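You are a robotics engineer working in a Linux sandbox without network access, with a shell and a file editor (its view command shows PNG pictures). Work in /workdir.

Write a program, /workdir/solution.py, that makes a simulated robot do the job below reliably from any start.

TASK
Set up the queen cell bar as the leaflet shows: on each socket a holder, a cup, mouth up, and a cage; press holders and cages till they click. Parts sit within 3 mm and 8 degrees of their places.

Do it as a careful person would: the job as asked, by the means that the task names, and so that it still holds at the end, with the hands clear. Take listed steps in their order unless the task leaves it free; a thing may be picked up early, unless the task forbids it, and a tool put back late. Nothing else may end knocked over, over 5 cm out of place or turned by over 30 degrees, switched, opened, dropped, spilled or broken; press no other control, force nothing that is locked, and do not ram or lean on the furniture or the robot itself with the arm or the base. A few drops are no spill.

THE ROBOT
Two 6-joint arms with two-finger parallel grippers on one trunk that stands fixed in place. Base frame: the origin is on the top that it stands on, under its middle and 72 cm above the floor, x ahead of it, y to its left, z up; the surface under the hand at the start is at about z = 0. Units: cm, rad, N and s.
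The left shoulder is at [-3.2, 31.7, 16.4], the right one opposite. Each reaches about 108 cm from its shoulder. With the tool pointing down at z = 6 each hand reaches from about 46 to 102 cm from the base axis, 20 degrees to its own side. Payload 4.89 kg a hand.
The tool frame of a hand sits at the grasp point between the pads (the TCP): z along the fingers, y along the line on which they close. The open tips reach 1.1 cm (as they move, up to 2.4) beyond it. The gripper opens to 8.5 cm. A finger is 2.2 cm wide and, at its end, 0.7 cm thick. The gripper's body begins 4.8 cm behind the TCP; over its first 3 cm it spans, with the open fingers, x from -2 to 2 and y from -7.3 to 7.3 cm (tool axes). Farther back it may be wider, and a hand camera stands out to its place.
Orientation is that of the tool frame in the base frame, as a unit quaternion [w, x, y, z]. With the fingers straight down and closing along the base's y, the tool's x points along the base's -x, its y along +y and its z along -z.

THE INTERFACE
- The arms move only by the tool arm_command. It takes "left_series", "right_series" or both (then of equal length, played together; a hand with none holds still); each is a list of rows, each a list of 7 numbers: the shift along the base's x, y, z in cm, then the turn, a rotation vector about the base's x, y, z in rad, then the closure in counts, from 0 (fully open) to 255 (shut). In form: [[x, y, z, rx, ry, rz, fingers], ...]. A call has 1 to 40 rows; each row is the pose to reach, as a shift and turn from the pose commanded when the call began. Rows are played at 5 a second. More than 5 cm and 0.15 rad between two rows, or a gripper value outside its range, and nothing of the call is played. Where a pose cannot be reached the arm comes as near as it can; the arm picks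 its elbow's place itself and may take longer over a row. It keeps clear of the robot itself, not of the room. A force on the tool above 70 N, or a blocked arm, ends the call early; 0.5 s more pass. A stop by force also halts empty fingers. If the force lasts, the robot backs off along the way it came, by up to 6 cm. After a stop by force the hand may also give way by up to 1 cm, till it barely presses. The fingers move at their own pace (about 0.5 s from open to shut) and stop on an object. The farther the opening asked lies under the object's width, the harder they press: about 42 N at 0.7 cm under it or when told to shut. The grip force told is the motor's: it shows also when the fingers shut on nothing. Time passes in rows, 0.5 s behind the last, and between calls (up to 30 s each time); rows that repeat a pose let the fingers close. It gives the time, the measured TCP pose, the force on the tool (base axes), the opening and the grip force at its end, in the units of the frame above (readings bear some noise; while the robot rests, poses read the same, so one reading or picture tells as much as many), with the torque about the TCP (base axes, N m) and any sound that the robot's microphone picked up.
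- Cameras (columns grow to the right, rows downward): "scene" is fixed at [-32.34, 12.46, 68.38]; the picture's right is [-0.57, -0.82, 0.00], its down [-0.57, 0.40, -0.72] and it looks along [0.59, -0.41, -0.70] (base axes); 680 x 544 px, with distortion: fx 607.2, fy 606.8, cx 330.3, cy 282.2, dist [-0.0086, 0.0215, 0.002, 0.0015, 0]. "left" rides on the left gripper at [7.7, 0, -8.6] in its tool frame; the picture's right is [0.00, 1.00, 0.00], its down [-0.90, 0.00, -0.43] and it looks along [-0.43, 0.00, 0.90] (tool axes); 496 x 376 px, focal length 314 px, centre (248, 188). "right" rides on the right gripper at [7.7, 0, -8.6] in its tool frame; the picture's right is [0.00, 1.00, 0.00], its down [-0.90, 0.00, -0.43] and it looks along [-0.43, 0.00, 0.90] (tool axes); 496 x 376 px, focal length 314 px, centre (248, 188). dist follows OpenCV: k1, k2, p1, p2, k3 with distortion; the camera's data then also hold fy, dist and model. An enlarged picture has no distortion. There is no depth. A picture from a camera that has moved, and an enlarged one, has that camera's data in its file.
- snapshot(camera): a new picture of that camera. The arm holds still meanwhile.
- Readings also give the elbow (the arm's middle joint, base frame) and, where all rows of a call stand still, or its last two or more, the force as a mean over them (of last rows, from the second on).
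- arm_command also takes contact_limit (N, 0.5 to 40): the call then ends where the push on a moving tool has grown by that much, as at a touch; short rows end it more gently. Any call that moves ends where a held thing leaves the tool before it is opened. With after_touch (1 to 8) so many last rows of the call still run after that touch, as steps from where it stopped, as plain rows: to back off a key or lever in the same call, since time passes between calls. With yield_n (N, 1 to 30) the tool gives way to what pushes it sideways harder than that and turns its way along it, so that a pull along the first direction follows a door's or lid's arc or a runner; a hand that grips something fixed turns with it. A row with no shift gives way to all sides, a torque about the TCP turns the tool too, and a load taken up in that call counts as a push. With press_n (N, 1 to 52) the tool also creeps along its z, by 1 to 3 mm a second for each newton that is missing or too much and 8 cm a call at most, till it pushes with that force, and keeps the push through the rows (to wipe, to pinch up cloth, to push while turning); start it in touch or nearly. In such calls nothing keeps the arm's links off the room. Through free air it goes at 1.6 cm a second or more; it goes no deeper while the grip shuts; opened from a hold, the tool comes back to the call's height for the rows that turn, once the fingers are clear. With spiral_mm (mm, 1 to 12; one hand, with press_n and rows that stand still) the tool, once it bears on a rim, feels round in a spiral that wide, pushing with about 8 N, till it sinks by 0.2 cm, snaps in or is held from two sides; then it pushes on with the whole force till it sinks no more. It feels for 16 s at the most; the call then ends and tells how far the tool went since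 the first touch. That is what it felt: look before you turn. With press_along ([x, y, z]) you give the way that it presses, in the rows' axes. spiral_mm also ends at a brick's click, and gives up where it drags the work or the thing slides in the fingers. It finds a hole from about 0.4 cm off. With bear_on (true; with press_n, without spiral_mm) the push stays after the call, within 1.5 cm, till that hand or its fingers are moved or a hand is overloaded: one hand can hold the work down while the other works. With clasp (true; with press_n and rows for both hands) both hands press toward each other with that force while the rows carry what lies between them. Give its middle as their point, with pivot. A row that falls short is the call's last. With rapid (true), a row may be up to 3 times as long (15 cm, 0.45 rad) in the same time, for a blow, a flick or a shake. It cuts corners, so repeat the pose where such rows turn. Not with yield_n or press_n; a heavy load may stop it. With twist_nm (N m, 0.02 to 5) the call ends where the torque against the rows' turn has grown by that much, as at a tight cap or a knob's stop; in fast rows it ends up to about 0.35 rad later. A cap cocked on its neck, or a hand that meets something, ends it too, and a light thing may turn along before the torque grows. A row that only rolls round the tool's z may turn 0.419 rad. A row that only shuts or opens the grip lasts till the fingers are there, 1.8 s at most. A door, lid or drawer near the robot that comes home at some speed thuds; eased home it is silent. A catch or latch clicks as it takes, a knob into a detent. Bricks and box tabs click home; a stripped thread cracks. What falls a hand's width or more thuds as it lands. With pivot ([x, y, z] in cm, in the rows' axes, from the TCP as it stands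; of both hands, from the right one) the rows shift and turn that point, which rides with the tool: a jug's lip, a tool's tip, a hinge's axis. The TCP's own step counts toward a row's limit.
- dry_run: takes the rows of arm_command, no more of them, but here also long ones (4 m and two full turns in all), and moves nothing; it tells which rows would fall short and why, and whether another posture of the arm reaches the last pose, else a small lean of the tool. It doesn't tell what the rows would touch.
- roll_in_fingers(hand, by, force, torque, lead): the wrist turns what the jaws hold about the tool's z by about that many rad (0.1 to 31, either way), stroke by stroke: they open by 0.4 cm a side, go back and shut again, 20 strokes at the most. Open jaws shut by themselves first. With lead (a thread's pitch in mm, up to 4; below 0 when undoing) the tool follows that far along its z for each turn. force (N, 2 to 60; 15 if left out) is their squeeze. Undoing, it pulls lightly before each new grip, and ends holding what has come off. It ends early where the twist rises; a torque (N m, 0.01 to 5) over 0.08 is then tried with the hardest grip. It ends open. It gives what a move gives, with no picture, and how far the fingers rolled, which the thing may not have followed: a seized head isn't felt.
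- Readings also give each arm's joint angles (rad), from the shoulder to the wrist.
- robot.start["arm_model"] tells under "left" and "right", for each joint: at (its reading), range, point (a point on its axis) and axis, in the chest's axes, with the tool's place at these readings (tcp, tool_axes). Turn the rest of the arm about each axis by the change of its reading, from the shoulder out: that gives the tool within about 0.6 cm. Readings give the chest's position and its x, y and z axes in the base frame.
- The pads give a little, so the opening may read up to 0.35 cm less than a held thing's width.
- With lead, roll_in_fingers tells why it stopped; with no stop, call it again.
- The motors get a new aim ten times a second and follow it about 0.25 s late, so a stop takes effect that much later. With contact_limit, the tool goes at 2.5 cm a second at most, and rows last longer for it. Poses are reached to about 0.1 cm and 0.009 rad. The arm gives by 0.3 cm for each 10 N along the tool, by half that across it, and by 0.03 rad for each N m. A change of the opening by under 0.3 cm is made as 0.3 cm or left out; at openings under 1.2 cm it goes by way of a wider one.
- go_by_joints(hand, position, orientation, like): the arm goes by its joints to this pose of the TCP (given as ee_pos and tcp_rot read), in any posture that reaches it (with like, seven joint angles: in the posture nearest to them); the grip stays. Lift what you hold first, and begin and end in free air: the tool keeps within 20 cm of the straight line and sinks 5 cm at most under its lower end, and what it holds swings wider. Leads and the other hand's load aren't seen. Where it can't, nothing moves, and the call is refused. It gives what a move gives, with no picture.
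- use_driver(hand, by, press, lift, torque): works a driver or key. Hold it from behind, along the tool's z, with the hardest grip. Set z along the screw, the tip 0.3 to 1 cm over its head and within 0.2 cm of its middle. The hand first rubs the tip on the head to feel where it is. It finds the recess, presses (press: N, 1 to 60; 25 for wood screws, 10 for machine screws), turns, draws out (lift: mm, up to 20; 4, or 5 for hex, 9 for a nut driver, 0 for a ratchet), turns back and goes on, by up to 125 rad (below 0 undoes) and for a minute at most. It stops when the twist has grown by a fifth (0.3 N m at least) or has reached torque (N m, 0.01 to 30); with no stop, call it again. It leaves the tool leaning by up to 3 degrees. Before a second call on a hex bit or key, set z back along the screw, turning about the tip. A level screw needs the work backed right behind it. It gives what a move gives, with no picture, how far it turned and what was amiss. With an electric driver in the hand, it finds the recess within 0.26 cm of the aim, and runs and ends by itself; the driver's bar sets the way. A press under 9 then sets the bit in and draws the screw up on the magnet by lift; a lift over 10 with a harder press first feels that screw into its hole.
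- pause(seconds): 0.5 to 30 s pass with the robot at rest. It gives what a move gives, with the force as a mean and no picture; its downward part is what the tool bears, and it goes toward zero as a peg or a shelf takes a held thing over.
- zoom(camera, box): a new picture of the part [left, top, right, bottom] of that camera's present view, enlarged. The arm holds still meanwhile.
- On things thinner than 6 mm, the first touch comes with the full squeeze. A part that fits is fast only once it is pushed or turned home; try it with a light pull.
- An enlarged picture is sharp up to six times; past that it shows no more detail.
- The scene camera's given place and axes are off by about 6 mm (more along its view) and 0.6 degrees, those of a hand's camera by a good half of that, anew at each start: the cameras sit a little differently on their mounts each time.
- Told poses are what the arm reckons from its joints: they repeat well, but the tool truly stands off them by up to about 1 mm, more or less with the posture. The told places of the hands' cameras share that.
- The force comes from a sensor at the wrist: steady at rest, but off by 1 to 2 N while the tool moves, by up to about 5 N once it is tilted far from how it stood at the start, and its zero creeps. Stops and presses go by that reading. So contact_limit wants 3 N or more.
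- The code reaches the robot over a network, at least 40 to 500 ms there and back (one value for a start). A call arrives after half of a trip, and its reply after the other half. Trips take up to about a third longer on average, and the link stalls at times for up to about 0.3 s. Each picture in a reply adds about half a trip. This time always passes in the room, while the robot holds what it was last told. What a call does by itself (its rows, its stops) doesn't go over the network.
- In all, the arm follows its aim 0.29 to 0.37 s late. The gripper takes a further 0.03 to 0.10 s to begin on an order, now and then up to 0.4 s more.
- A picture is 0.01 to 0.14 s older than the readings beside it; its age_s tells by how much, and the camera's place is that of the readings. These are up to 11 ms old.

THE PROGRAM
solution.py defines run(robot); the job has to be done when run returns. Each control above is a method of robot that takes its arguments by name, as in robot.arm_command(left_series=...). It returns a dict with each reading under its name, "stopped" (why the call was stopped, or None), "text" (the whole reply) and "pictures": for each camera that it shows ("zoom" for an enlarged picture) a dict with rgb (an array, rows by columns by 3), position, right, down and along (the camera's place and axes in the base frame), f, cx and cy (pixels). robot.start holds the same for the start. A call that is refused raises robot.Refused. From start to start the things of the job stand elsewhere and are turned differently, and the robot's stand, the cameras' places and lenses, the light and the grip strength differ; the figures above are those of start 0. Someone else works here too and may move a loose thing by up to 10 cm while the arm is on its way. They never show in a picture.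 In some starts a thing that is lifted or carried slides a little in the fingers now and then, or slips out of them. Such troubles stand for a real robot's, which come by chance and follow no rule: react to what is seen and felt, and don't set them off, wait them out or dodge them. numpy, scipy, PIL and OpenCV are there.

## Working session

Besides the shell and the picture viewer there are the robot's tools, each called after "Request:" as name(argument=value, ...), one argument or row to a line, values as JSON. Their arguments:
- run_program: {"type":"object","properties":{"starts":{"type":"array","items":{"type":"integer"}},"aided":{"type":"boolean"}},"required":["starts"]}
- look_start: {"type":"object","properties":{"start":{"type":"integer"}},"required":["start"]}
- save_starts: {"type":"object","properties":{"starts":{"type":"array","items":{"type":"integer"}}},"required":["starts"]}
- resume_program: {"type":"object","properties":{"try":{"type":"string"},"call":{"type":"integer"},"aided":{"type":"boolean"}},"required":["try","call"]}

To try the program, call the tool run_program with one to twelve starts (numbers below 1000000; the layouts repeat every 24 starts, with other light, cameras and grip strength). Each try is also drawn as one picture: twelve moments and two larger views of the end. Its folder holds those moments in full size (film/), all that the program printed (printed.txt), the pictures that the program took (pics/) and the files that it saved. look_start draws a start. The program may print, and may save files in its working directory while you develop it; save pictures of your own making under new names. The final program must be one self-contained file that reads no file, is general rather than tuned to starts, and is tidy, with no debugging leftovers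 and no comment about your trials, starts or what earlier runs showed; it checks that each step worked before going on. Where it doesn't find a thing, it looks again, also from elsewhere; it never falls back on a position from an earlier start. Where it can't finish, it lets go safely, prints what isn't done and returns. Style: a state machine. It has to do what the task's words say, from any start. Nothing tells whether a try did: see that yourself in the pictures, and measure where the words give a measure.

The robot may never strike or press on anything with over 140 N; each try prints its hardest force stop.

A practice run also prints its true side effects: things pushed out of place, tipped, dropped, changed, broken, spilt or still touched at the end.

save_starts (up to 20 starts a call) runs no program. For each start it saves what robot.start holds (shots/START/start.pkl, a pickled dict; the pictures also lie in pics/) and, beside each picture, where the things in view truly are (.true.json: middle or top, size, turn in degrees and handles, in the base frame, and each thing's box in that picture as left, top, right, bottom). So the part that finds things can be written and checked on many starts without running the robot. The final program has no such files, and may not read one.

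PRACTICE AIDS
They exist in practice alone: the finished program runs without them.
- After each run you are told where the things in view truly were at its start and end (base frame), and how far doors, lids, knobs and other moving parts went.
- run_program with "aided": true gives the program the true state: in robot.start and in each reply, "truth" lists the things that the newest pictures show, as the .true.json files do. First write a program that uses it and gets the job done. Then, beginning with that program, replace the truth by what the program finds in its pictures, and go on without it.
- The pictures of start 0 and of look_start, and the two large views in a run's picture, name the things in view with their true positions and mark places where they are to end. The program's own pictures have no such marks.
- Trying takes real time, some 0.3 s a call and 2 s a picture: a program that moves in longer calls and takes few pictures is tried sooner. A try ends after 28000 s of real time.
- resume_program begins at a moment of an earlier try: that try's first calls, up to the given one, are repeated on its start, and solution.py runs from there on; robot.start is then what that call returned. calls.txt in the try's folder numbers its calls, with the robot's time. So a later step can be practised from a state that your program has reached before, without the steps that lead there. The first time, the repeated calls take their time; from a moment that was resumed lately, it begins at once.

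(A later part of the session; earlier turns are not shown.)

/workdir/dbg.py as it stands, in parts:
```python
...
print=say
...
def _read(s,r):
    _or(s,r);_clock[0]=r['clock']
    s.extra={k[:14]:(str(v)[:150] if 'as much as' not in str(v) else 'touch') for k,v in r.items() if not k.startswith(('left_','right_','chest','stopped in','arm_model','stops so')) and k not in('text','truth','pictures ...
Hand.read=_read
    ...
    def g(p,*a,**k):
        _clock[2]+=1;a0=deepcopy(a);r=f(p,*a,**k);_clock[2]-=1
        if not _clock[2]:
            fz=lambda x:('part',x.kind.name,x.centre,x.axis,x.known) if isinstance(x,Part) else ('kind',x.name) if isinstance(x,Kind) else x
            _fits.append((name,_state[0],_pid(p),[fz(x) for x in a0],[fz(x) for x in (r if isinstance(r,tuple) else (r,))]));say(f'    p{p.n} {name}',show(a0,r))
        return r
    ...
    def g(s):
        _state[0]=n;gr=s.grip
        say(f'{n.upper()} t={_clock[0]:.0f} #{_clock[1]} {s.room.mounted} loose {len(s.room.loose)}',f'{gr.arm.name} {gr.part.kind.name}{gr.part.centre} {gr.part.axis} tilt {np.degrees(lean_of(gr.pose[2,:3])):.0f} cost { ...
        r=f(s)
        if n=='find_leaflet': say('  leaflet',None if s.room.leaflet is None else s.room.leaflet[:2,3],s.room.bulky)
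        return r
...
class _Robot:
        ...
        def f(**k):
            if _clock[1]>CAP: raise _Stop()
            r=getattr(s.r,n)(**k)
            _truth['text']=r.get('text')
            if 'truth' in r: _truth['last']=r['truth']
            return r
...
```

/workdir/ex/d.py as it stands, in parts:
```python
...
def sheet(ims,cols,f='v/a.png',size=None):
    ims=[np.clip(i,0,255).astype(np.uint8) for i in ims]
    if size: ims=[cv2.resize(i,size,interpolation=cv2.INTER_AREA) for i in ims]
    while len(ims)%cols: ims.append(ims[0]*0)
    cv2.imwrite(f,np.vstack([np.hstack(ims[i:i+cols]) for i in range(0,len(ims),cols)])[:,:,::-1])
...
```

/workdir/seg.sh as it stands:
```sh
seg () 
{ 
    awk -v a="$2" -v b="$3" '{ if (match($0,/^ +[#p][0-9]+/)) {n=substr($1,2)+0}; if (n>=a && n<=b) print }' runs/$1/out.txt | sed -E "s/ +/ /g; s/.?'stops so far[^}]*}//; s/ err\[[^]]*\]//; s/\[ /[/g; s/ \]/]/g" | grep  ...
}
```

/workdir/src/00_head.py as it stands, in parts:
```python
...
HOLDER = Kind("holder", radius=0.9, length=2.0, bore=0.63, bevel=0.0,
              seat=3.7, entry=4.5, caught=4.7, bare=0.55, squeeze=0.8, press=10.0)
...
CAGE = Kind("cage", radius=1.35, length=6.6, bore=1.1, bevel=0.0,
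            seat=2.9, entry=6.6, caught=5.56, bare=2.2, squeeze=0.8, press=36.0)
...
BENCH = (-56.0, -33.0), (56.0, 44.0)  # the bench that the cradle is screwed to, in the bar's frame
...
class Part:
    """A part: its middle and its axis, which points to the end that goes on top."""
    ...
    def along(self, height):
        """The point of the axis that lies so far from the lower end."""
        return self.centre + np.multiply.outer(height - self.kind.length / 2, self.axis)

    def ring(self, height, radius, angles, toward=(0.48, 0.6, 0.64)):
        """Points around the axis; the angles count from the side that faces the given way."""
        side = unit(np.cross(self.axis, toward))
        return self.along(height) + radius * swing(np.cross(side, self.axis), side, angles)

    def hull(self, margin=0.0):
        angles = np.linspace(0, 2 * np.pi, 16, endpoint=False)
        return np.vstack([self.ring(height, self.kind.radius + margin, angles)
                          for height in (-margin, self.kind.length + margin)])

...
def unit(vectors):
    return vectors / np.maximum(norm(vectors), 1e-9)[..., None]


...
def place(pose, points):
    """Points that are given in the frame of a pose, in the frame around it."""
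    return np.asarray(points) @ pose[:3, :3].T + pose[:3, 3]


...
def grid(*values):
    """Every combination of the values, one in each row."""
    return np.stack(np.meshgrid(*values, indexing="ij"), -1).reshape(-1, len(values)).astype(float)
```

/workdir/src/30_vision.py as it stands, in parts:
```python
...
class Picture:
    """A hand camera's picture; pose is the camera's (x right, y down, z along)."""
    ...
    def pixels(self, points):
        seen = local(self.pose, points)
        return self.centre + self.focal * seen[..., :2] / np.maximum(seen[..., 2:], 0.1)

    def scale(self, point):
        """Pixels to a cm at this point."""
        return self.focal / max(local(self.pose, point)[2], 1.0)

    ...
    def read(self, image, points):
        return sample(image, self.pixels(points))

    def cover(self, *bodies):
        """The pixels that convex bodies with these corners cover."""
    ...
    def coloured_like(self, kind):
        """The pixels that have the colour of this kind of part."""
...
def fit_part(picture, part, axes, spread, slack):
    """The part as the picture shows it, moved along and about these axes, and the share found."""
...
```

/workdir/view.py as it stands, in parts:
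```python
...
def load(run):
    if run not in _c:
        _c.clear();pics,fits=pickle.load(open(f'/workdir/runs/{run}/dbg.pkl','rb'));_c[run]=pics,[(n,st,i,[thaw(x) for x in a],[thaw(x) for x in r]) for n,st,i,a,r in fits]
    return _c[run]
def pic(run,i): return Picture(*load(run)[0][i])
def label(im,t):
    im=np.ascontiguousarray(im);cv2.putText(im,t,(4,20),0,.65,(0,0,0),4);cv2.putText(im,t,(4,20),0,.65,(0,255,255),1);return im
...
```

```bash
cd /workdir && . ./seg.sh; sed -i "s/^    if 'spiral_mm' in k.*$//; s/(str(v)\[:150\] if 'as much as' not in str(v) else 'touch')/(str(v).split('): ')[-1].split('; the comm')[0][:110] if 'as much as' not in str(v) else 'touch')/" dbg.py; seg 014_start20 41 53 | grep -v spiral; echo ...; seg 014_start20 143 190 170| grep -v spiral; echo ...; seg 014_start20 246 268 170| grep -v spiral
```

```text
 p41 fit_held holder [32.81 23.53 1.] [0. -0. 1.] found 0.83 d[-0. -0. -0.05] 0.0deg
 TRUE ref holder d[-0.01 -0.03 -0.04] tilt 0 yaw 99.0
 #42 l n4 at[32.74 23.52 8.] F[0. -0.1 -0.1] w1.47/17 low[32.77 23.54 5.01] 
ALIGN t=71 #42 [0, 0, 0, 0] loose 11 
 #43 l n10 at[28.41 3.96 8.51] F[-0.2 0.1 0.] w1.47/18 low[28.42 3.96 5.52] 
 p44 bar True [28.44 -5.02] -90.11
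 #45 l n1 at[28.48 4.09 8.49] F[0.3 -0.4 0.7] w1.47/18 low[28.52 4.1 5.5] 
 p46 fit_held holder [28.48 4.06 6.66] [-0. -0. 1.] found 0.23 d[-0.03 0.01 0.17] 0.0deg
 TRUE held holder d[-0.01 0.05 4.76] tilt 1 yaw 69.0
 #47 l n1 at[28.41 4. 8.44] F[0.3 -0.2 0.5] w1.47/18 low[28.42 4. 5.45] 
 p48 fit_held holder [28.62 4.05 6.54] [0. -0. 1.] found 0.23 d[0.17 0.05 0.13] 0.0deg
 TRUE held holder d[0.04 0.01 4.75] tilt 1 yaw 69.0
 #49 l n1 at[28.41 4. 8.45] F[0.4 -0.1 0.4] w1.47/17 low[28.45 4.01 5.46] 
 p50 fit_held holder [28.6 4.07 6.68] [-0. -0. 1.] found 0.24 d[0.14 0.08 0.29] 0.0deg
 TRUE held holder d[0.04 0.01 4.76] tilt 1 yaw 69.0
PUT_DOWN t=80 #50 [0, 0, 0, 0] loose 11 
 #51 l n22 at[38.73 11.16 8.8] F[-0.2 -0.5 -0.2] w1.47/18 low[38.71 11.15 5.81] 
 #52 l n5 at[40.46 12.9 8.04] F[0.2 0.2 0.3] w1.47/18 low[40.45 12.91 5.05] 
LET_GO t=88 #52 [0, 0, 0, 0] loose 11 
 #53 l n15 at[40.46 12.95 3.07] F[0.9 0.2 0.1] w1.47/17 low[40.45 12.96 0.08] 
...
 p143 fit_part holder [28.43 -8.1 4.88] [-0.01 -0. 1.] found 0.89 d[0.06 -0.13 0.18] 0.5deg
 TRUE seated2 holder d[0.13 -0.13 -0.] tilt 0 yaw -120.0
APPROACH t=242 #143 [1, 1, 1, 0] loose 9 left holder[40.45 12.9 1.] [-0. -0. 1.] tilt 0 cost 0.8 sock 3 fails 1.5
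 #144 l n8 at[40.42 12.91 8.01] F[-0.2 -0.1 0.7] w3.29/0 
 p146 find_part holder [56.96 14.68 0.9] [0.06 1. 0.] found 0.47
 p147 fit_resting holder [40.58 12.77 1.] [0. 0. 1.] found 0.28 d[0.13 -0.13 0.] 0.0deg
SEARCH t=246 #147 [1, 1, 1, 0] loose 8 
 #148 l n10 at[36.36 17.76 39.43] F[0.1 -0.3 0.] w8.47/0 
 p150 find_part holder [40.76 12.85 0.9] [-0.12 0.99 0.] found 0.81
INSPECT t=251 #150 [1, 1, 1, 0] loose 9 
 #151 l n10 at[40.61 4.66 14.24] F[-0.9 -0.6 1.] w8.47/0 
 p152 fit_resting holder [40.78 12.81 0.9] [-0.12 0.99 0.] found 0.93 d[0.01 -0.04 0.] 0.1deg
 p152 with_ends_told [0.12 -0.99 -0.] True
APPROACH t=256 #152 [1, 1, 1, 0] loose 9 left holder[40.78 12.81 0.9] [0.12 -0.99 -0.] tilt 62 cost 6.0 sock 3 fails 2.5
 #153 l n21 at[40.87 10.48 8.03] F[-0.3 -1.6 2.5] w8.47/0 
 #154 l n4 at[40.97 11.23 7.3] F[-0.7 -1.5 2.1] w3.33/0 
 p156 fit_resting holder [40.73 12.79 0.9] [0.12 -0.99 0.] found 0.71 d[-0.05 -0.02 0.] 0.1deg
 p156 with_ends_told [0.12 -0.99 0.] True
PICK t=264 #156 [1, 1, 1, 0] loose 9 
 #157 l n11 at[40.92 11.2 2.33] F[-0.7 -1.7 1.9] w3.33/0 
 #158 l n1 at[40.93 11.19 2.35] F[-0.8 -1.8 2.6] w1.75/29 low[40.61 13.77 0.91] 
 p159 fit_held holder [40.7 12.91 0.76] [0.12 -0.99 -0.] found 0.53 d[-0.02 0.1 -0.19] 0.0deg
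 TRUE ref holder d[0.08 -0. -0.05] tilt 90 yaw -173.0
 #160 l n4 at[40.94 11.21 7.27] F[-0.2 -1.3 1.2] w1.75/29 low[40.66 13.79 5.82] 
ALIGN t=272 #160 [1, 1, 1, 0] loose 8 
 #161 l n20 at[26.89 -14.01 8.15] F[0.1 -0.7 0.5] w1.75/29 low[28.31 -14.02 5.54] 
 p162 bar True [28.39 -5.07] -90.06
 #163 l n1 at[27. -14.07 8.09] F[0.1 -1. 0.1] w1.75/29 low[28.44 -14.07 5.49] 
 p164 fit_held holder [28.43 -14.11 6.54] [-0. 0. 1.] found 0.64 d[-0.2 0.01 0.11] 0.0deg
 TRUE held holder d[0.06 0.01 -0.03] tilt 180 yaw -147.0
 OFFSET [0.19 0.08 0.]
 #165 l n1 at[27.16 -13.96 8.12] F[0.8 -0.8 0.3] w1.75/29 low[28.6 -13.96 5.52] 
INSERT t=280 #165 [1, 1, 1, 0] loose 8 
 #166 l n10 at[27.14 -13.96 6.85] F[-0.1 -0.5 0.1] w1.75/29 low[28.56 -13.97 4.24] {'stopped': 'touch'}
 #167 l n1 at[27.14 -13.99 6.65] F[1. -0.3 0.4] w1.75/29 low[28.56 -14. 4.04] 
 #168 l n1 at[27.14 -13.94 6.46] F[-0.3 -0.6 0.6] w1.75/29 low[28.56 -13.95 3.85] 
 #169 l n1 at[27.14 -13.95 6.42] F[-0.6 -0.1 4.5] w1.75/29 low[28.56 -13.96 3.81] 
 #170 l n1 at[27.14 -13.96 6.42] F[-0.7 0.6 7.6] w1.75/29 low[28.57 -13.97 3.81] 
 #171 l n1 at[27.11 -13.96 6.42] F[2.1 -1. 9.] w1.75/29 low[28.55 -13.98 3.82] 
 #172 l n1 at[27.11 -13.95 6.41] F[-0.3 -0.6 13.6] w1.75/28 low[28.55 -13.96 3.81] 
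 #173 l n1 at[27.11 -13.93 6.42] F[0.2 -2. 5.] w1.75/29 low[28.54 -13.95 3.81] 
RELEASE t=291 #173 [1, 1, 1, 0] loose 8 
 #174 l n1 at[27.1 -13.94 6.19] F[0.1 -0.7 0.6] w2.8/0 
 #175 l n5 at[27.11 -13.92 12.25] F[0.2 -0.5 0.] w2.8/0 
VERIFY t=294 #175 [1, 1, 1, 0] loose 8 
 p176 fit_part holder [28.39 -13.98 4.98] [0.01 -0. 1.] found 0.62 d[0.01 0.08 0.28] 0.5deg
 TRUE seated3 holder d[0.22 0.07 0.1] tilt 180 yaw -147.0
PUSH_HOME t=294 #176 [1, 1, 1, 0] loose 8 
 #177 l n8 at[28.36 -14.03 10.57] F[0.2 -0.4 -0.1] w0.77/0 
 #178 l n13 at[28.35 -14.1 8.24] F[0.2 0. 0.9] w0.77/0 {'stopped': 'touch'}
 #179 l n1 at[28.36 -14.11 8.23] F[-1.7 2.2 11.6] w0.77/0 
 #180 l n1 at[28.32 -14. 8.17] F[-4.4 6.2 24.6] w0.0/15 
 #181 l n1 at[28.31 -14. 8.16] F[-4.8 8.1 33.9] w0.0/15 
 #182 l n1 at[28.31 -14. 8.14] F[-6.1 8.8 44.9] w0.0/14 
 #183 l n1 at[28.3 -14. 8.14] F[-5.1 12.4 52.1] w0.0/15 
 #184 l n1 at[28.29 -13.99 8.14] F[-4.6 9.5 53.4] w0.0/14 
 #185 l n1 at[28.29 -13.98 8.13] F[-3.9 6.7 54.8] w0.0/15 
 #186 l n1 at[28.28 -13.97 8.13] F[-3.8 4.2 58.6] w0.0/15 
 #187 l n1 at[28.24 -13.91 8.18] F[1.7 -3.7 17.9] w0.0/15 
 #188 l n1 at[28.11 -13.68 8.27] F[-0.5 0.1 2.4] w0.8/0 {'stopped': 'stopped in row 2 (left hand): the held thing left the tool; the commanded pose is now the measured on
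 #189 l n4 at[28.36 -14.04 13.03] F[0. 0.3 -0.1] w3.29/0 
VERIFY t=316 #189 [1, 1, 1, 0] loose 8 
 p190 fit_part holder [28.55 -14.14 4.94] [0.01 0. 1.] found 0.60 d[0.17 -0.07 0.24] 0.6deg
 TRUE seated3 holder d[0.22 -0.03 0.1] tilt 180 yaw -144.0
PUSH_HOME t=316 #190 [1, 1, 1, 0] loose 8 
...
 p246 bar True [28.43 -5.07] -90.13
 #247 l n1 at[28.38 -2.06 9.94] F[0.5 -1. 0.4] w1.19/18 low[28.39 -2.05 6.74] 
 p248 fit_held cup [28.42 -2.08 7.51] [-0. -0. 1.] found 0.86 d[0. 0. 0.] 0.0deg
 TRUE held cup d[0.01 -0.02 -0.04] tilt 0 yaw 162.0
 OFFSET [-0.27 0.03 0.]
 #249 l n1 at[28.19 -2.02 9.82] F[0.5 -0.7 0.2] w1.19/18 low[28.21 -2.04 6.62] 
INSERT t=415 #249 [1, 1, 2, 0] loose 6 
 #250 l n9 at[28.18 -2.01 8.99] F[-0.1 0. 0.1] w1.19/18 low[28.16 -2.01 5.79] {'stopped': 'touch'}
 #251 l n2 at[28.35 -1.87 8.38] F[0. 0.2 1.] w1.19/19 low[28.35 -1.88 5.18] {'stopped': 'stopped in row 3 (left hand): it sank and bears again, or is held from two sides;
RELEASE t=423 #251 [1, 1, 2, 0] loose 6 
 #252 l n1 at[28.36 -1.88 8.38] F[-0.3 0.1 0.] w2.2/0 
 #253 l n5 at[28.35 -1.89 14.38] F[0.2 -0.3 -0.1] w2.2/0 
VERIFY t=426 #253 [1, 1, 2, 0] loose 6 
 p254 fit_part cup [28.43 -1.88 5.66] [-0.11 0.04 0.99] found 0.82 d[-0. 0.2 -0.14] 6.7deg
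 TRUE seated1 cup d[-0.14 0.17 0.] tilt 5 yaw 164.0
PUSH_HOME t=426 #254 [1, 1, 2, 0] loose 6 
 #255 l n3 at[28.42 -2.1 11.48] F[0.3 -0.1 0.6] w0.0/34 
 #256 l n13 at[28.41 -2.04 9.11] F[-0.6 -0.3 0.3] w0.0/35 
 #257 l n4 at[28.44 -2.03 13.96] F[0.2 -0.3 -0.1] w2.69/0 
VERIFY t=434 #257 [1, 1, 2, 0] loose 6 
 p258 fit_part cup [28.43 -1.88 5.63] [-0.11 0.04 0.99] found 0.84 d[-0.01 0.2 -0.17] 6.8deg
 TRUE seated1 cup d[-0.14 0.17 0.] tilt 5 yaw 164.0
PUSH_HOME t=434 #258 [1, 1, 2, 0] loose 6 
 #259 l n3 at[28.5 -2.13 11.52] F[0.6 0. 0.3] w0.0/34 
 #260 l n13 at[28.44 -2.1 9.08] F[-0.1 0.2 4.2] w0.0/33 
 #261 l n4 at[28.38 -2.02 13.92] F[0. 0.1 0.7] w2.69/0 
VERIFY t=443 #261 [1, 1, 2, 0] loose 6 
 p262 fit_part cup [28.43 -1.89 5.65] [-0.11 0.03 0.99] found 0.87 d[-0. 0.18 -0.15] 6.7deg
 TRUE seated1 cup d[-0.14 0.17 0.] tilt 5 yaw 164.0
PUSH_HOME t=443 #262 [1, 1, 2, 0] loose 6 
 #263 l n3 at[28.46 -2.07 11.55] F[0.1 -0.1 0.6] w0.0/34 
 #264 l n13 at[28.47 -2.02 9.08] F[0.9 -1.1 1.9] w0.0/34 
 #265 l n4 at[28.44 -2.1 13.93] F[0.6 -0.1 0.4] w2.69/0 
VERIFY t=451 #265 [1, 1, 2, 0] loose 6 
 p266 fit_part cup [28.44 -1.9 5.7] [-0.11 0.03 0.99] found 0.93 d[0. 0.18 -0.1] 6.5deg
 TRUE seated1 cup d[-0.14 0.17 0.] tilt 4 yaw 164.0
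APPROACH t=451 #266 [1, 1, 2, 0] loose 6 left cup[16.89 14.02 0.8] [0. 0. 1.] tilt 0 cost 0.9 sock 0 fails 0
 #267 l n7 at[16.87 14.05 8.16] F[0.6 0.1 1.] w2.69/0 
```

```bash
cd /workdir && . ./seg.sh; seg 014_start4 329 337; seg 014_start4 354 364;  echo; seg 014_start6 277 287; echo;  seg 014_start20 325 337 | grep -v spiral
```

```text
 #329 r n4 at[40.06 -51.93 7.64] F[-0.8 0.3 -1.1] w4.25/0 
APPROACH t=581 #329 [3, 2, 3, 2] loose 2 right cage[40.1 -51.93 1.35] [-0.5 -0.87 0.] tilt 45 cost 1.3 sock 1 fails 0.5
 #330 r n21 at[38.69 -52.81 10.12] F[-0.2 -0.2 -1.] w4.25/0 
 #331 r n6 at[39.01 -53.82 7.64] F[-0.7 -1. -0.7] w4.25/0 
 p333 find_part cup [39.61 -53.72 0.8] [0. 0. 1.] found 0.00
 p334 fit_resting cage [40.31 -52.13 1.35] [-0.5 -0.87 0.] found 0.00 d[0.21 -0.2 0.] 0.1deg
SEARCH t=589 #334 [3, 2, 3, 2] loose 1 
 #335 r n10 at[35.32 -56.33 38.61] F[-0.7 -0.3 -0.8] w8.53/0 
 p337 find_part cage [40.3 -52.18 1.35] [0.5 0.87 0.] found 0.00
 p354 find_part cage [40.36 -52.02 1.35] [0.5 0.87 0.] found 0.97
 p354 with_ends_told [0.5 0.87 0.] False
INSPECT t=619 #354 [3, 2, 3, 2] loose 2 
 #355 r n12 at[36.89 -58.62 14.25] F[-0.6 -0.4 -0.5] w8.53/0 
 p356 fit_resting cage [40.32 -52.03 1.35] [0.5 0.86 0.] found 1.00 d[-0.04 -0. 0.] 0.0deg
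 p356 with_ends_told [-0.5 -0.86 -0.] True
APPROACH t=624 #356 [3, 2, 3, 2] loose 2 right cage[40.32 -52.03 1.35] [-0.5 -0.86 -0.] tilt 33 cost 2.2 sock 3 fails 1.5
 #357 r n21 at[39.15 -54.58 8.79] F[-0.6 -0.8 -0.1] w8.53/0 
 #358 r n5 at[39.4 -53.57 7.81] F[-1. -0.5 -0.4] w4.25/0 
 p360 find_part cup [40.81 -52. 0.8] [0. 0. 1.] found 0.00
 p361 fit_resting cage [40.3 -52.09 1.35] [-0.5 -0.86 0.] found 0.00 d[-0.02 -0.06 0.] 0.2deg
SEARCH t=633 #361 [3, 2, 3, 2] loose 1 
 #362 r n10 at[34.54 -55.11 38.57] F[-0.7 -0.3 -0.7] w8.53/0 
 p364 find_part cage [40.29 -52.17 1.35] [0.5 0.86 0.] found 0.00

 p277 fit_part cage [28.42 7.98 6.16] [-0.01 -0. 1.] found 0.92 d[-0. -0.02 -0.04] 0.4deg
 TRUE seated1 cage d[0.08 0. 0.] tilt 0 yaw -180.0
APPROACH t=514 #277 [3, 3, 2, 2] loose 2 left cage[18.68 -11.55 1.35] [-0.67 0.75 0.] tilt 33 cost 2.4 sock 2 fails 0
 #278 l n21 at[21.49 -5.27 9.57] F[0.3 -0.5 0.7] w3.69/0 
 #279 l n10 at[17.85 -10.67 7.78] F[-0.1 -0.9 1.5] w4.16/0 
 p281 fit_resting cage [18.74 -11.58 1.35] [-0.67 0.75 0.] found 0.91 d[0.06 -0.03 0.] 0.0deg
 p281 with_ends_told [-0.67 0.75 0.] True
PICK t=524 #281 [3, 3, 2, 2] loose 2 
 #282 l n10 at[17.93 -10.71 2.83] F[-0.2 -1. 1.6] w4.16/0 
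 #283 l n1 at[17.93 -10.71 2.82] F[0. -0.7 1.5] w1.88/0 low[20.91 -14.06 1.34] 
 #284 l n1 at[17.93 -10.71 2.83] F[-0.2 -1. 1.5] w4.16/0 low[20.91 -14.06 1.35] 
 #285 l n4 at[17.93 -10.74 7.77] F[-0.1 -0.8 1.1] w4.16/0 low[20.91 -14.09 6.29] 
SEARCH t=534 #285 [3, 3, 2, 2] loose 1 
 #286 l n10 at[14.58 -9.16 39.14] F[-0.1 -0.6 1.] w8.51/0 

 #325 l n19 at[27.16 -7.93 12.42] F[0.2 -1.3 -0.1] w2.69/42 low[28.51 -7.94 7.6] 
 p326 bar True [28.39 -5.08] -90.04
 #327 l n1 at[27.08 -8.04 12.42] F[0. -1.1 0.] w2.69/42 low[28.43 -8.05 7.6] 
 p328 fit_held cage [28.58 -8.11 10.83] [-0.01 0. 1.] found 0.69 d[0.17 -0.02 -0.08] 0.0deg
 TRUE held cage d[-0.02 -0.01 -0.03] tilt 1 yaw -180.0
 OFFSET [-0.33 -0.14 0.]
 #329 l n1 at[26.7 -8.16 12.42] F[0.1 -1.2 0.1] w2.69/42 low[27.99 -8.14 7.59] 
INSERT t=578 #329 [3, 1, 2, 0] loose 3 
 #330 l n24 at[26.76 -8.22 11.19] F[-0.1 -0.8 0.3] w2.69/42 low[28.05 -8.2 6.36] {'stopped': 'touch'}
 #331 l n1 at[26.76 -8.25 12.46] F[-0.5 -1. 0.] w2.69/42 low[28.09 -8.27 7.64] 
ALIGN t=582 #331 [3, 1, 2, 0] loose 3 
 #332 l n3 at[26.96 -8.1 12.43] F[-0.2 -1.6 -0.2] w2.69/42 low[28.3 -8.11 7.61] 
 p333 bar True [28.4 -5.07] -89.98
 #334 l n1 at[27.1 -7.97 12.43] F[-0.3 -0.9 0.5] w2.69/42 low[28.4 -7.98 7.6] 
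 p335 fit_held cage [28.58 -8.02 10.8] [0. 0. 1.] found 0.64 d[0.18 -0.02 -0.08] 0.0deg
 TRUE held cage d[-0.02 -0.01 0.] tilt 1 yaw -179.0
INSERT t=585 #335 [3, 1, 2, 0] loose 3 
 #336 l n24 at[27.16 -8.08 8.23] F[0.9 -1.3 0.3] w2.69/42 low[28.45 -8.08 3.4] {'stopped': 'touch'}
 #337 l n1 at[27.13 -8.06 7.96] F[0. -0.2 0.3] w2.69/42 low[28.44 -8.05 3.13] 
```

```bash
cd /workdir && python3 view.py 4 380 014_start20 150 152 156 176 014_start4 334 337 356 332 014_start20 143 46 014_start7 90 93
```

```text
(no output)
```

View /workdir/v/a.png

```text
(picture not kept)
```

```bash
cd /workdir && cat > ex/o1.py <<'E'
exec(open('/workdir/view.py').read().split("if __name")[0])
ims=[]
for run in('014_start7','014_start4'):
    pics,fits=load(run);bar=[f for f in fits if f[0]=='bar'][-1][4][0]
    pts=place(bar,grid(np.arange(60,-70,-.25),np.arange(-80,80,.25),[0])[:,[1,0,2]]).reshape(520,-1,3);S=[]
    for i in [i for i in sorted(pics) if pics[i][0]['f']<330]:
        p=pic(run,i)
        if p.eye[2]<30: continue
        px=p.pixels(pts);ok=((px>0)&(px<p.size*(1,.62))).all(-1);S.append(np.where(ok[...,None],p.read(p.rgb,pts),np.nan).astype(np.float16))
    im=np.nan_to_num(np.nanmedian(np.array(S[::2]),0)).astype(np.uint8).copy()
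    cv2.rectangle(im,(int((80+BENCH[0][0])*4),int((60-BENCH[0][1])*4)),(int((80+BENCH[1][0])*4),int((60-BENCH[1][1])*4)),(0,255,255));ims.append(im)
sheet(ims,2,'v/b.png')
E
python3 ex/o1.py 2>/dev/null
```

```text
(no output)
```

View /workdir/v/b.png

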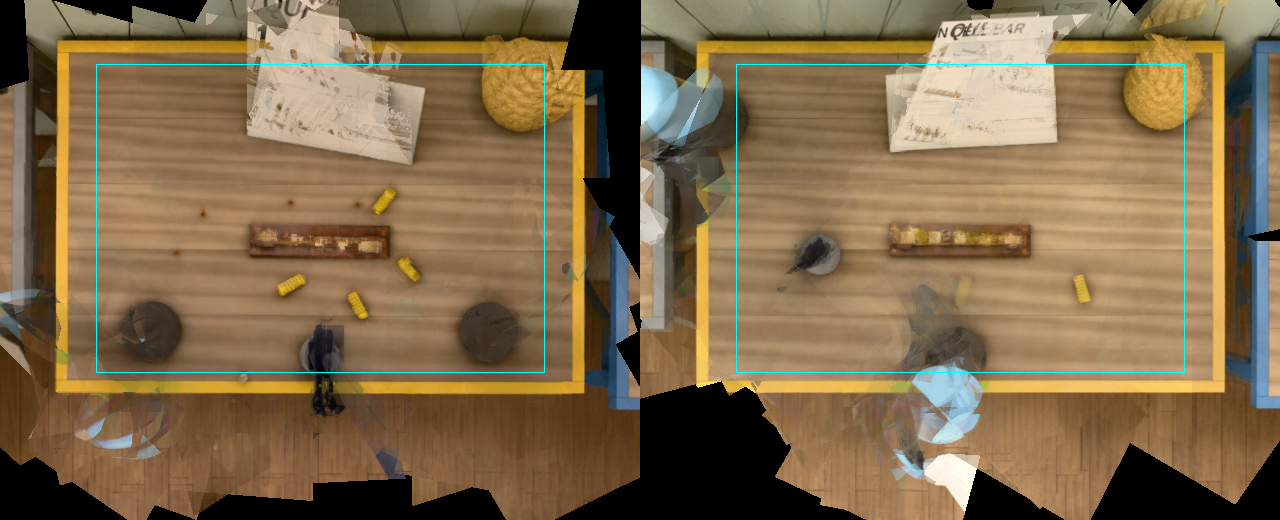

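```bash
cd /workdir && cat > ex/g1.py <<'E'
exec(open('/workdir/view.py').read().split("if __name__")[0])
D=[]
for run in sorted(sum([glob.glob(f'runs/{p}_*/dbg.pkl') for p in sys.argv[1:]],[])):
    run=run.split('/')[1];pics,fits=load(run)
    for n,st,i,a,r in fits:
        if n in('fit_resting','find_part') or n=='fit_part' and st in('verify','review'):
            q=r[0];f=r[1]
            if f==0 and q.kind is CAGE: f=fit_part(pic(run,i),q,np.eye(3),(1,1,0,0,0,.3),.1)[1]
            if f>(.8 if n=='find_part' else .57): D.append((run,i,st,pics[i],q.kind.name,q.centre,q.axis,f))
pickle.dump(D,open('/tmp/good.pkl','wb'));print(len(D))
E
python3 ex/g1.py 011 012 013 014
cat > ex/g2.py <<'E'
exec(open('/workdir/view.py').read().split("if __name__")[0])
D=pickle.load(open('/tmp/good.pkl','rb'));O=[]
for run,i,st,pd,k,c,ax,f in D:
    if k!='cage' or st in('verify','review'): continue
    p=Picture(*pd);q=Part(CAGE,c,ax);m=p.cover(q.hull());o=p.cover(q.hull(1.6))&~p.cover(q.hull(.3));r,y,b=np.moveaxis(p.colour,-1,0)
    M=[p.coloured_like(CAGE),(y+.5*b>.27)&(r<.1),(y+.6*b-.5*r>.27)&(r<.12)&(y>.08),(y+.6*b-r>.25)&(r<.15)&(y>.08)]
    O.append([x[m].mean() for x in M]+[x[o].mean() for x in M])
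    if O[-1][0]<.55: print(run,i,st,np.array(O[-1]),np.median(p.colour[m],0),np.median(p.colour[o],0))
print(np.percentile(O,[0,2,10,50,90,98],0))
ims=[]
for run,i,st,pd,k,c,ax,f in D:
    if k=='holder' and run=='014_start20' and i in(38,143,152,176,190,156):
        p=Picture(*pd);q=Part(HOLDER,c,ax);q.axis=ax*np.sign((p.eye-c)@ax);u=unit(np.cross(q.axis,p.eye-c));v=np.cross(u,q.axis);g=grid(np.linspace(-1,1,301),np.linspace(-1,1,301))
        im=p.read(p.rgb,(q.along(2.)+g[:,:1]*v+g[:,1:]*u).reshape(301,301,3));im=np.ascontiguousarray(255*(im/255)**.7)
        for r in(.5,.6,.7,.8): cv2.circle(im,(150+int(150*r),150),1,(0,255,255),-1);cv2.circle(im,(150-int(150*r),150),1,(0,255,255),-1)
        ims.append(label(im.astype(np.uint8),str(i)))
sheet(ims,len(ims),size=(250,250))
E
python3 ex/g2.py
```

```text
1362
013_start4 23 search [0.47 0.62 0.5  0.5  0.   0.   0.   0.  ] [-0.01  0.2   0.41] [-0.01 -0.01  0.32]
013_start4 278 search [0.4  0.61 0.64 0.67 0.   0.   0.   0.  ] [-0.01  0.28  0.3 ] [0.   0.   0.04]
013_start4 308 inspect [0.52 0.8  0.66 0.67 0.   0.   0.   0.  ] [-0.    0.35  0.36] [-0.   -0.    0.11]
014_start4 22 search [0.54 0.72 0.56 0.57 0.   0.   0.   0.  ] [-0.02  0.18  0.45] [-0.01 -0.    0.32]
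014_start4 334 approach [0.41 0.69 0.77 0.79 0.   0.   0.   0.  ] [-0.01  0.28  0.27] [ 0.  0. -0.]
014_start4 340 search [0.45 0.62 0.71 0.74 0.   0.   0.   0.  ] [-0.01  0.31  0.24] [ 0.   -0.    0.02]
014_start4 344 search [0.49 0.71 0.72 0.74 0.   0.   0.   0.  ] [-0.01  0.31  0.32] [-0.   -0.01  0.08]
014_start4 347 search [0.48 0.73 0.68 0.7  0.   0.   0.   0.  ] [-0.07  0.27  0.4 ] [-0.   -0.    0.19]
014_start4 354 search [0.51 0.73 0.69 0.7  0.   0.   0.   0.  ] [-0.09  0.27  0.37] [-0.   -0.    0.16]
014_start4 361 approach [0.44 0.73 0.77 0.79 0.   0.   0.   0.  ] [-0.02  0.29  0.29] [0.   0.   0.01]
014_start4 367 search [0.43 0.67 0.67 0.69 0.   0.   0.   0.  ] [-0.02  0.26  0.34] [0.  0.  0.1]
014_start4 370 search [0.48 0.7  0.72 0.75 0.   0.   0.   0.  ] [-0.03  0.3   0.32] [0.   0.   0.09]
014_start4 373 search [0.43 0.61 0.76 0.78 0.   0.   0.   0.  ] [-0.01  0.31  0.22] [ 0.01  0.01 -0.04]
014_start4 377 search [0.52 0.79 0.72 0.74 0.   0.   0.   0.  ] [-0.04  0.3   0.38] [-0.   -0.01  0.14]
014_start4 379 inspect [0.49 0.64 0.71 0.72 0.   0.   0.   0.  ] [-0.    0.33  0.2 ] [-0.01 -0.03  0.05]
014_start4 385 search [0.39 0.54 0.6  0.62 0.   0.   0.   0.  ] [-0.01  0.26  0.26] [0.   0.01 0.01]
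014_start4 388 search [0.45 0.63 0.71 0.74 0.   0.   0.   0.  ] [-0.01  0.31  0.25] [ 0.   -0.    0.03]
014_start4 392 search [0.46 0.65 0.71 0.73 0.   0.   0.   0.  ] [-0.01  0.31  0.27] [-0.   -0.01  0.03]
014_start4 401 search [0.49 0.71 0.82 0.84 0.   0.   0.   0.  ] [-0.    0.36  0.23] [ 0.    0.01 -0.03]
014_start4 408 search [0.48 0.73 0.7  0.71 0.   0.   0.   0.  ] [-0.03  0.26  0.37] [-0.   -0.    0.15]
014_start4 489 search [0.49 0.67 0.75 0.76 0.   0.   0.   0.  ] [-0.01  0.32  0.25] [-0.   -0.    0.04]
014_start4 499 approach [0.4  0.68 0.76 0.78 0.   0.01 0.01 0.01] [-0.01  0.28  0.24] [ 0.   -0.   -0.01]
014_start4 502 search [0.41 0.82 0.63 0.66 0.   0.   0.   0.  ] [-0.08  0.23  0.43] [0.   0.   0.15]
014_start4 505 search [0.49 0.72 0.73 0.74 0.   0.   0.   0.  ] [-0.01  0.3   0.33] [ 0.   -0.    0.11]
014_start4 509 search [0.47 0.65 0.72 0.74 0.   0.   0.   0.  ] [-0.02  0.31  0.27] [-0.   -0.    0.02]
014_start4 512 search [0.4  0.58 0.65 0.68 0.   0.   0.   0.  ] [-0.01  0.27  0.25] [-0.   -0.    0.05]
014_start4 519 search [0.43 0.59 0.67 0.68 0.   0.   0.   0.  ] [-0.01  0.28  0.21] [-0.   -0.    0.01]
014_start4 529 approach [0.42 0.69 0.76 0.78 0.   0.02 0.01 0.01] [-0.01  0.29  0.25] [-0.   -0.01  0.02]
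014_start4 535 search [0.44 0.63 0.62 0.64 0.   0.   0.   0.  ] [-0.01  0.28  0.34] [0.   0.   0.12]
014_start4 538 search [0.46 0.62 0.71 0.73 0.   0.   0.   0.  ] [-0.01  0.31  0.26] [ 0.   -0.    0.04]
014_start4 542 search [0.49 0.71 0.73 0.74 0.   0.   0.   0.  ] [-0.01  0.31  0.32] [-0.   -0.01  0.07]
014_start4 545 search [0.39 0.55 0.65 0.67 0.   0.   0.   0.  ] [-0.01  0.27  0.23] [-0.   -0.    0.02]
014_start4 552 search [0.53 0.78 0.85 0.86 0.   0.   0.   0.  ] [-0.01  0.35  0.27] [ 0.    0.01 -0.01]
014_start4 558 approach [0.43 0.67 0.76 0.78 0.   0.   0.   0.  ] [-0.    0.3   0.22] [-0.   -0.01  0.  ]
014_start4 564 search [0.42 0.57 0.64 0.67 0.   0.   0.   0.  ] [-0.01  0.27  0.21] [-0.    0.   -0.02]
014_start4 567 search [0.47 0.67 0.73 0.75 0.   0.   0.   0.  ] [-0.03  0.31  0.29] [ 0.   -0.    0.06]
014_start4 571 search [0.45 0.59 0.7  0.73 0.   0.   0.   0.  ] [-0.01  0.31  0.22] [-0.    0.   -0.01]
014_start4 574 search [0.45 0.68 0.67 0.69 0.   0.   0.   0.  ] [-0.02  0.27  0.36] [-0.   -0.    0.15]
014_start4 581 search [0.52 0.77 0.85 0.86 0.   0.   0.   0.  ] [-0.01  0.36  0.26] [ 0.    0.01 -0.02]
[[0.39 0.54 0.5  0.5  0.   0.   0.   0.  ]
 [0.42 0.61 0.65 0.67 0.   0.   0.   0.  ]
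 [0.53 0.78 0.76 0.78 0.   0.   0.   0.  ]
 [0.91 0.93 0.94 0.95 0.   0.   0.   0.  ]
 [0.96 0.97 0.97 0.98 0.01 0.02 0.01 0.01]
 [0.97 0.98 0.98 0.99 0.03 0.05 0.04 0.04]]
```

View /workdir/v/a.png

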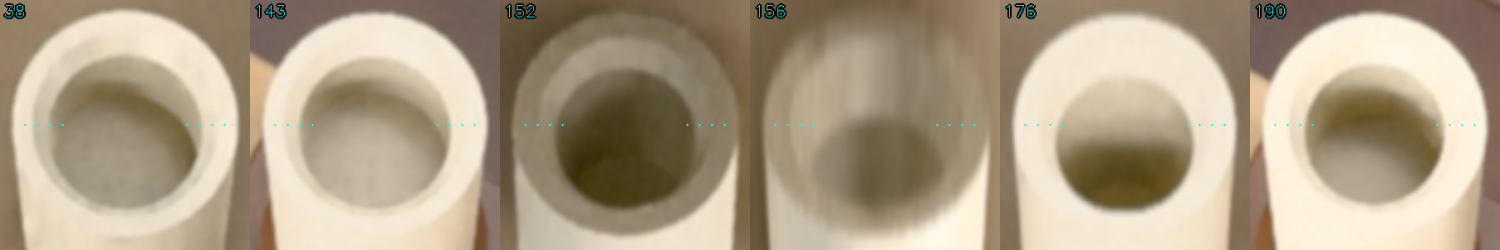

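```bash
cd /workdir && cat > ex/g3.py <<'E'
exec(open('/workdir/view.py').read().split("if __name__")[0])
D=pickle.load(open('/tmp/good.pkl','rb'));O={}
def bore_radius(picture,part):
    radii=np.arange(.4,1.0,.005);out=[]
    for side in(-1,1):
        angles=side*np.pi/2+np.linspace(-.3,.3,13)
        pts=np.array([part.ring(part.kind.length-.13*(r<.75),r,angles,picture.eye-part.centre) for r in radii])
        g=np.gradient(picture.read(picture.colour[...,2],pts).mean(1))
        m=radii<.655;out.append((radii[m][abs(g[m]).argmax()],radii[radii>.83][abs(g[radii>.83]).argmax()],abs(g[m]).max()))
    out=np.array(out);return *out.mean(0)[:2],out[:,2].min(),np.ptp(out[:,0])
for run,i,st,pd,k,c,ax,f in D:
    if k!='holder': continue
    p=Picture(*pd);q=Part(HOLDER,c,ax*np.sign((p.eye-c)@ax));cs=unit(p.eye-c)@q.axis
    if cs<.5: continue
    r=bore_radius(p,q);O.setdefault(st,[]).append(r)
    if r[0]<.578 or r[0]>.62: print(run,i,st,np.round(r,3).tolist(),round(p.scale(c)),round(cs,2))
np.set_printoptions(precision=3)
for st,v in O.items(): print(st,len(v),np.percentile(v,[2,50,98],0).T.tolist())
E
python3 ex/g3.py | sed -E 's/([0-9]\.[0-9]{3})[0-9]+/\1/g'
```

```text
011_start17 37 approach [0.62, 0.903, 0.068, 0.0] 73 0.9
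011_start2 37 approach [0.62, 0.908, 0.043, 0.0] 72 0.89
011_start2 132 approach [0.62, 0.913, 0.049, 0.0] 72 0.89
013_start0 14 search [0.62, 0.905, 0.052, 0.0] 42 0.92
013_start0 15 search [0.62, 0.908, 0.038, 0.0] 41 0.94
013_start0 55 approach [0.62, 0.905, 0.057, 0.0] 72 0.89
013_start0 85 approach [0.62, 0.908, 0.041, 0.0] 70 0.83
013_start0 102 verify [0.62, 0.905, 0.06, 0.0] 55 0.85
013_start0 109 verify [0.62, 0.903, 0.059, 0.0] 55 0.9
013_start0 116 approach [0.62, 0.908, 0.04, 0.01] 70 0.83
013_start0 133 verify [0.62, 0.905, 0.073, 0.0] 55 0.85
013_start0 142 verify [0.62, 0.903, 0.065, 0.0] 55 0.91
013_start0 145 approach [0.623, 0.913, 0.058, 0.005] 67 0.61
013_start0 163 verify [0.62, 0.91, 0.08, 0.0] 52 0.65
013_start0 170 verify [0.62, 0.905, 0.07, 0.0] 54 0.91
013_start0 172 review [0.62, 0.905, 0.047, 0.0] 51 0.89
013_start0 173 review [0.62, 0.908, 0.06, 0.0] 52 0.89
013_start0 174 review [0.62, 0.905, 0.056, 0.0] 52 0.85
013_start0 175 review [0.62, 0.91, 0.057, 0.0] 53 0.78
013_start1 132 approach [0.625, 0.913, 0.09, 0.0] 72 0.89
013_start1 157 verify [0.62, 0.905, 0.084, 0.0] 55 0.91
013_start1 161 approach [0.623, 0.908, 0.084, 0.005] 72 0.89
013_start1 195 approach [0.625, 0.913, 0.081, 0.02] 73 0.89
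013_start1 222 approach [0.625, 0.908, 0.1, 0.0] 72 0.89
013_start1 249 review [0.62, 0.908, 0.083, 0.0] 52 0.77
013_start1 250 review [0.62, 0.91, 0.078, 0.0] 52 0.79
013_start20 99 approach [0.62, 0.91, 0.036, 0.0] 73 0.89
013_start3 98 approach [0.57, 0.908, 0.009, 0.0] 70 0.84
013_start4 17 search [0.52, 0.913, 0.003, 0.18] 41 0.79
013_start4 81 verify [0.485, 0.913, 0.073, 0.02] 56 0.86
013_start5 39 approach [0.62, 0.905, 0.042, 0.0] 72 0.9
013_start5 68 approach [0.623, 0.905, 0.062, 0.005] 73 0.9
013_start5 85 verify [0.62, 0.908, 0.062, 0.0] 56 0.9
013_start5 96 approach [0.62, 0.905, 0.037, 0.0] 70 0.84
013_start5 113 verify [0.62, 0.908, 0.076, 0.0] 56 0.87
013_start5 126 approach [0.62, 0.913, 0.029, 0.01] 68 0.73
013_start5 145 verify [0.623, 0.91, 0.077, 0.005] 54 0.76
013_start7 35 approach [0.62, 0.913, 0.034, 0.0] 73 0.9
013_start7 44 approach [0.62, 0.91, 0.019, 0.0] 73 0.91
013_start7 51 approach [0.62, 0.913, 0.023, 0.01] 71 0.85
013_start7 85 approach [0.62, 0.91, 0.033, 0.0] 74 0.91
013_start7 112 approach [0.62, 0.913, 0.034, 0.0] 73 0.91
013_start7 142 approach [0.62, 0.913, 0.026, 0.0] 68 0.72
013_start7 171 review [0.62, 0.92, 0.036, 0.0] 52 0.77
013_start8 16 search [0.545, 0.88, 0.003, 0.11] 44 0.92
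013_start8 55 approach [0.62, 0.913, 0.036, 0.0] 72 0.89
013_start8 95 approach [0.623, 0.913, 0.056, 0.005] 73 0.89
013_start8 130 approach [0.623, 0.913, 0.047, 0.005] 73 0.89
013_start8 184 verify [0.62, 0.918, 0.033, 0.0] 56 0.9
013_start8 191 verify [0.62, 0.913, 0.034, 0.0] 55 0.91
013_start9 38 approach [0.623, 0.913, 0.034, 0.005] 73 0.9
013_start9 72 verify [0.62, 0.92, 0.032, 0.0] 56 0.91
013_start9 83 approach [0.62, 0.91, 0.035, 0.0] 78 0.95
013_start9 101 verify [0.62, 0.918, 0.037, 0.0] 58 0.96
013_start9 109 verify [0.62, 0.92, 0.031, 0.0] 55 0.92
013_start9 142 approach [0.62, 0.915, 0.026, 0.01] 73 0.9
013_start9 154 approach [0.623, 0.913, 0.049, 0.005] 73 0.9
014_start20 152 inspect [0.565, 0.92, 0.041, 0.01] 52 0.75
014_start20 176 verify [0.558, 0.903, 0.062, 0.005] 51 0.67
014_start20 190 verify [0.563, 0.905, 0.068, 0.015] 55 0.9
014_start20 205 verify [0.553, 0.895, 0.07, 0.005] 55 0.9
014_start20 220 verify [0.55, 0.893, 0.071, 0.0] 55 0.91
014_start4 164 verify [0.62, 0.92, 0.025, 0.0] 52 0.73
014_start7 35 approach [0.62, 0.915, 0.03, 0.0] 55 0.9
014_start9 32 approach [0.62, 0.915, 0.03, 0.0] 55 0.9
014_start9 51 verify [0.62, 0.92, 0.029, 0.0] 56 0.91
014_start9 64 approach [0.62, 0.913, 0.042, 0.0] 55 0.9
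014_start9 85 verify [0.62, 0.923, 0.031, 0.0] 55 0.91
014_start9 93 verify [0.62, 0.92, 0.033, 0.0] 55 0.91
014_start9 175 review [0.62, 0.918, 0.025, 0.0] 50 0.74
search 115 [[0.595, 0.607, 0.617], [0.908, 0.920, 0.928], [0.007, 0.021, 0.051], [0.0, 0.005, 0.028]]
approach 111 [[0.597, 0.615, 0.624], [0.905, 0.910, 0.915], [0.010, 0.033, 0.096], [0.0, 0.005, 0.020]]
verify 191 [[0.561, 0.612, 0.620], [0.900, 0.907, 0.922], [0.011, 0.029, 0.080], [0.0, 0.005, 0.015]]
review 56 [[0.605, 0.613, 0.620], [0.905, 0.910, 0.922], [0.010, 0.028, 0.077], [0.0, 0.005, 0.024]]
inspect 1 [[0.565, 0.565, 0.565], [0.920, 0.920, 0.920], [0.041, 0.041, 0.041], [0.010, 0.010, 0.010]]
```

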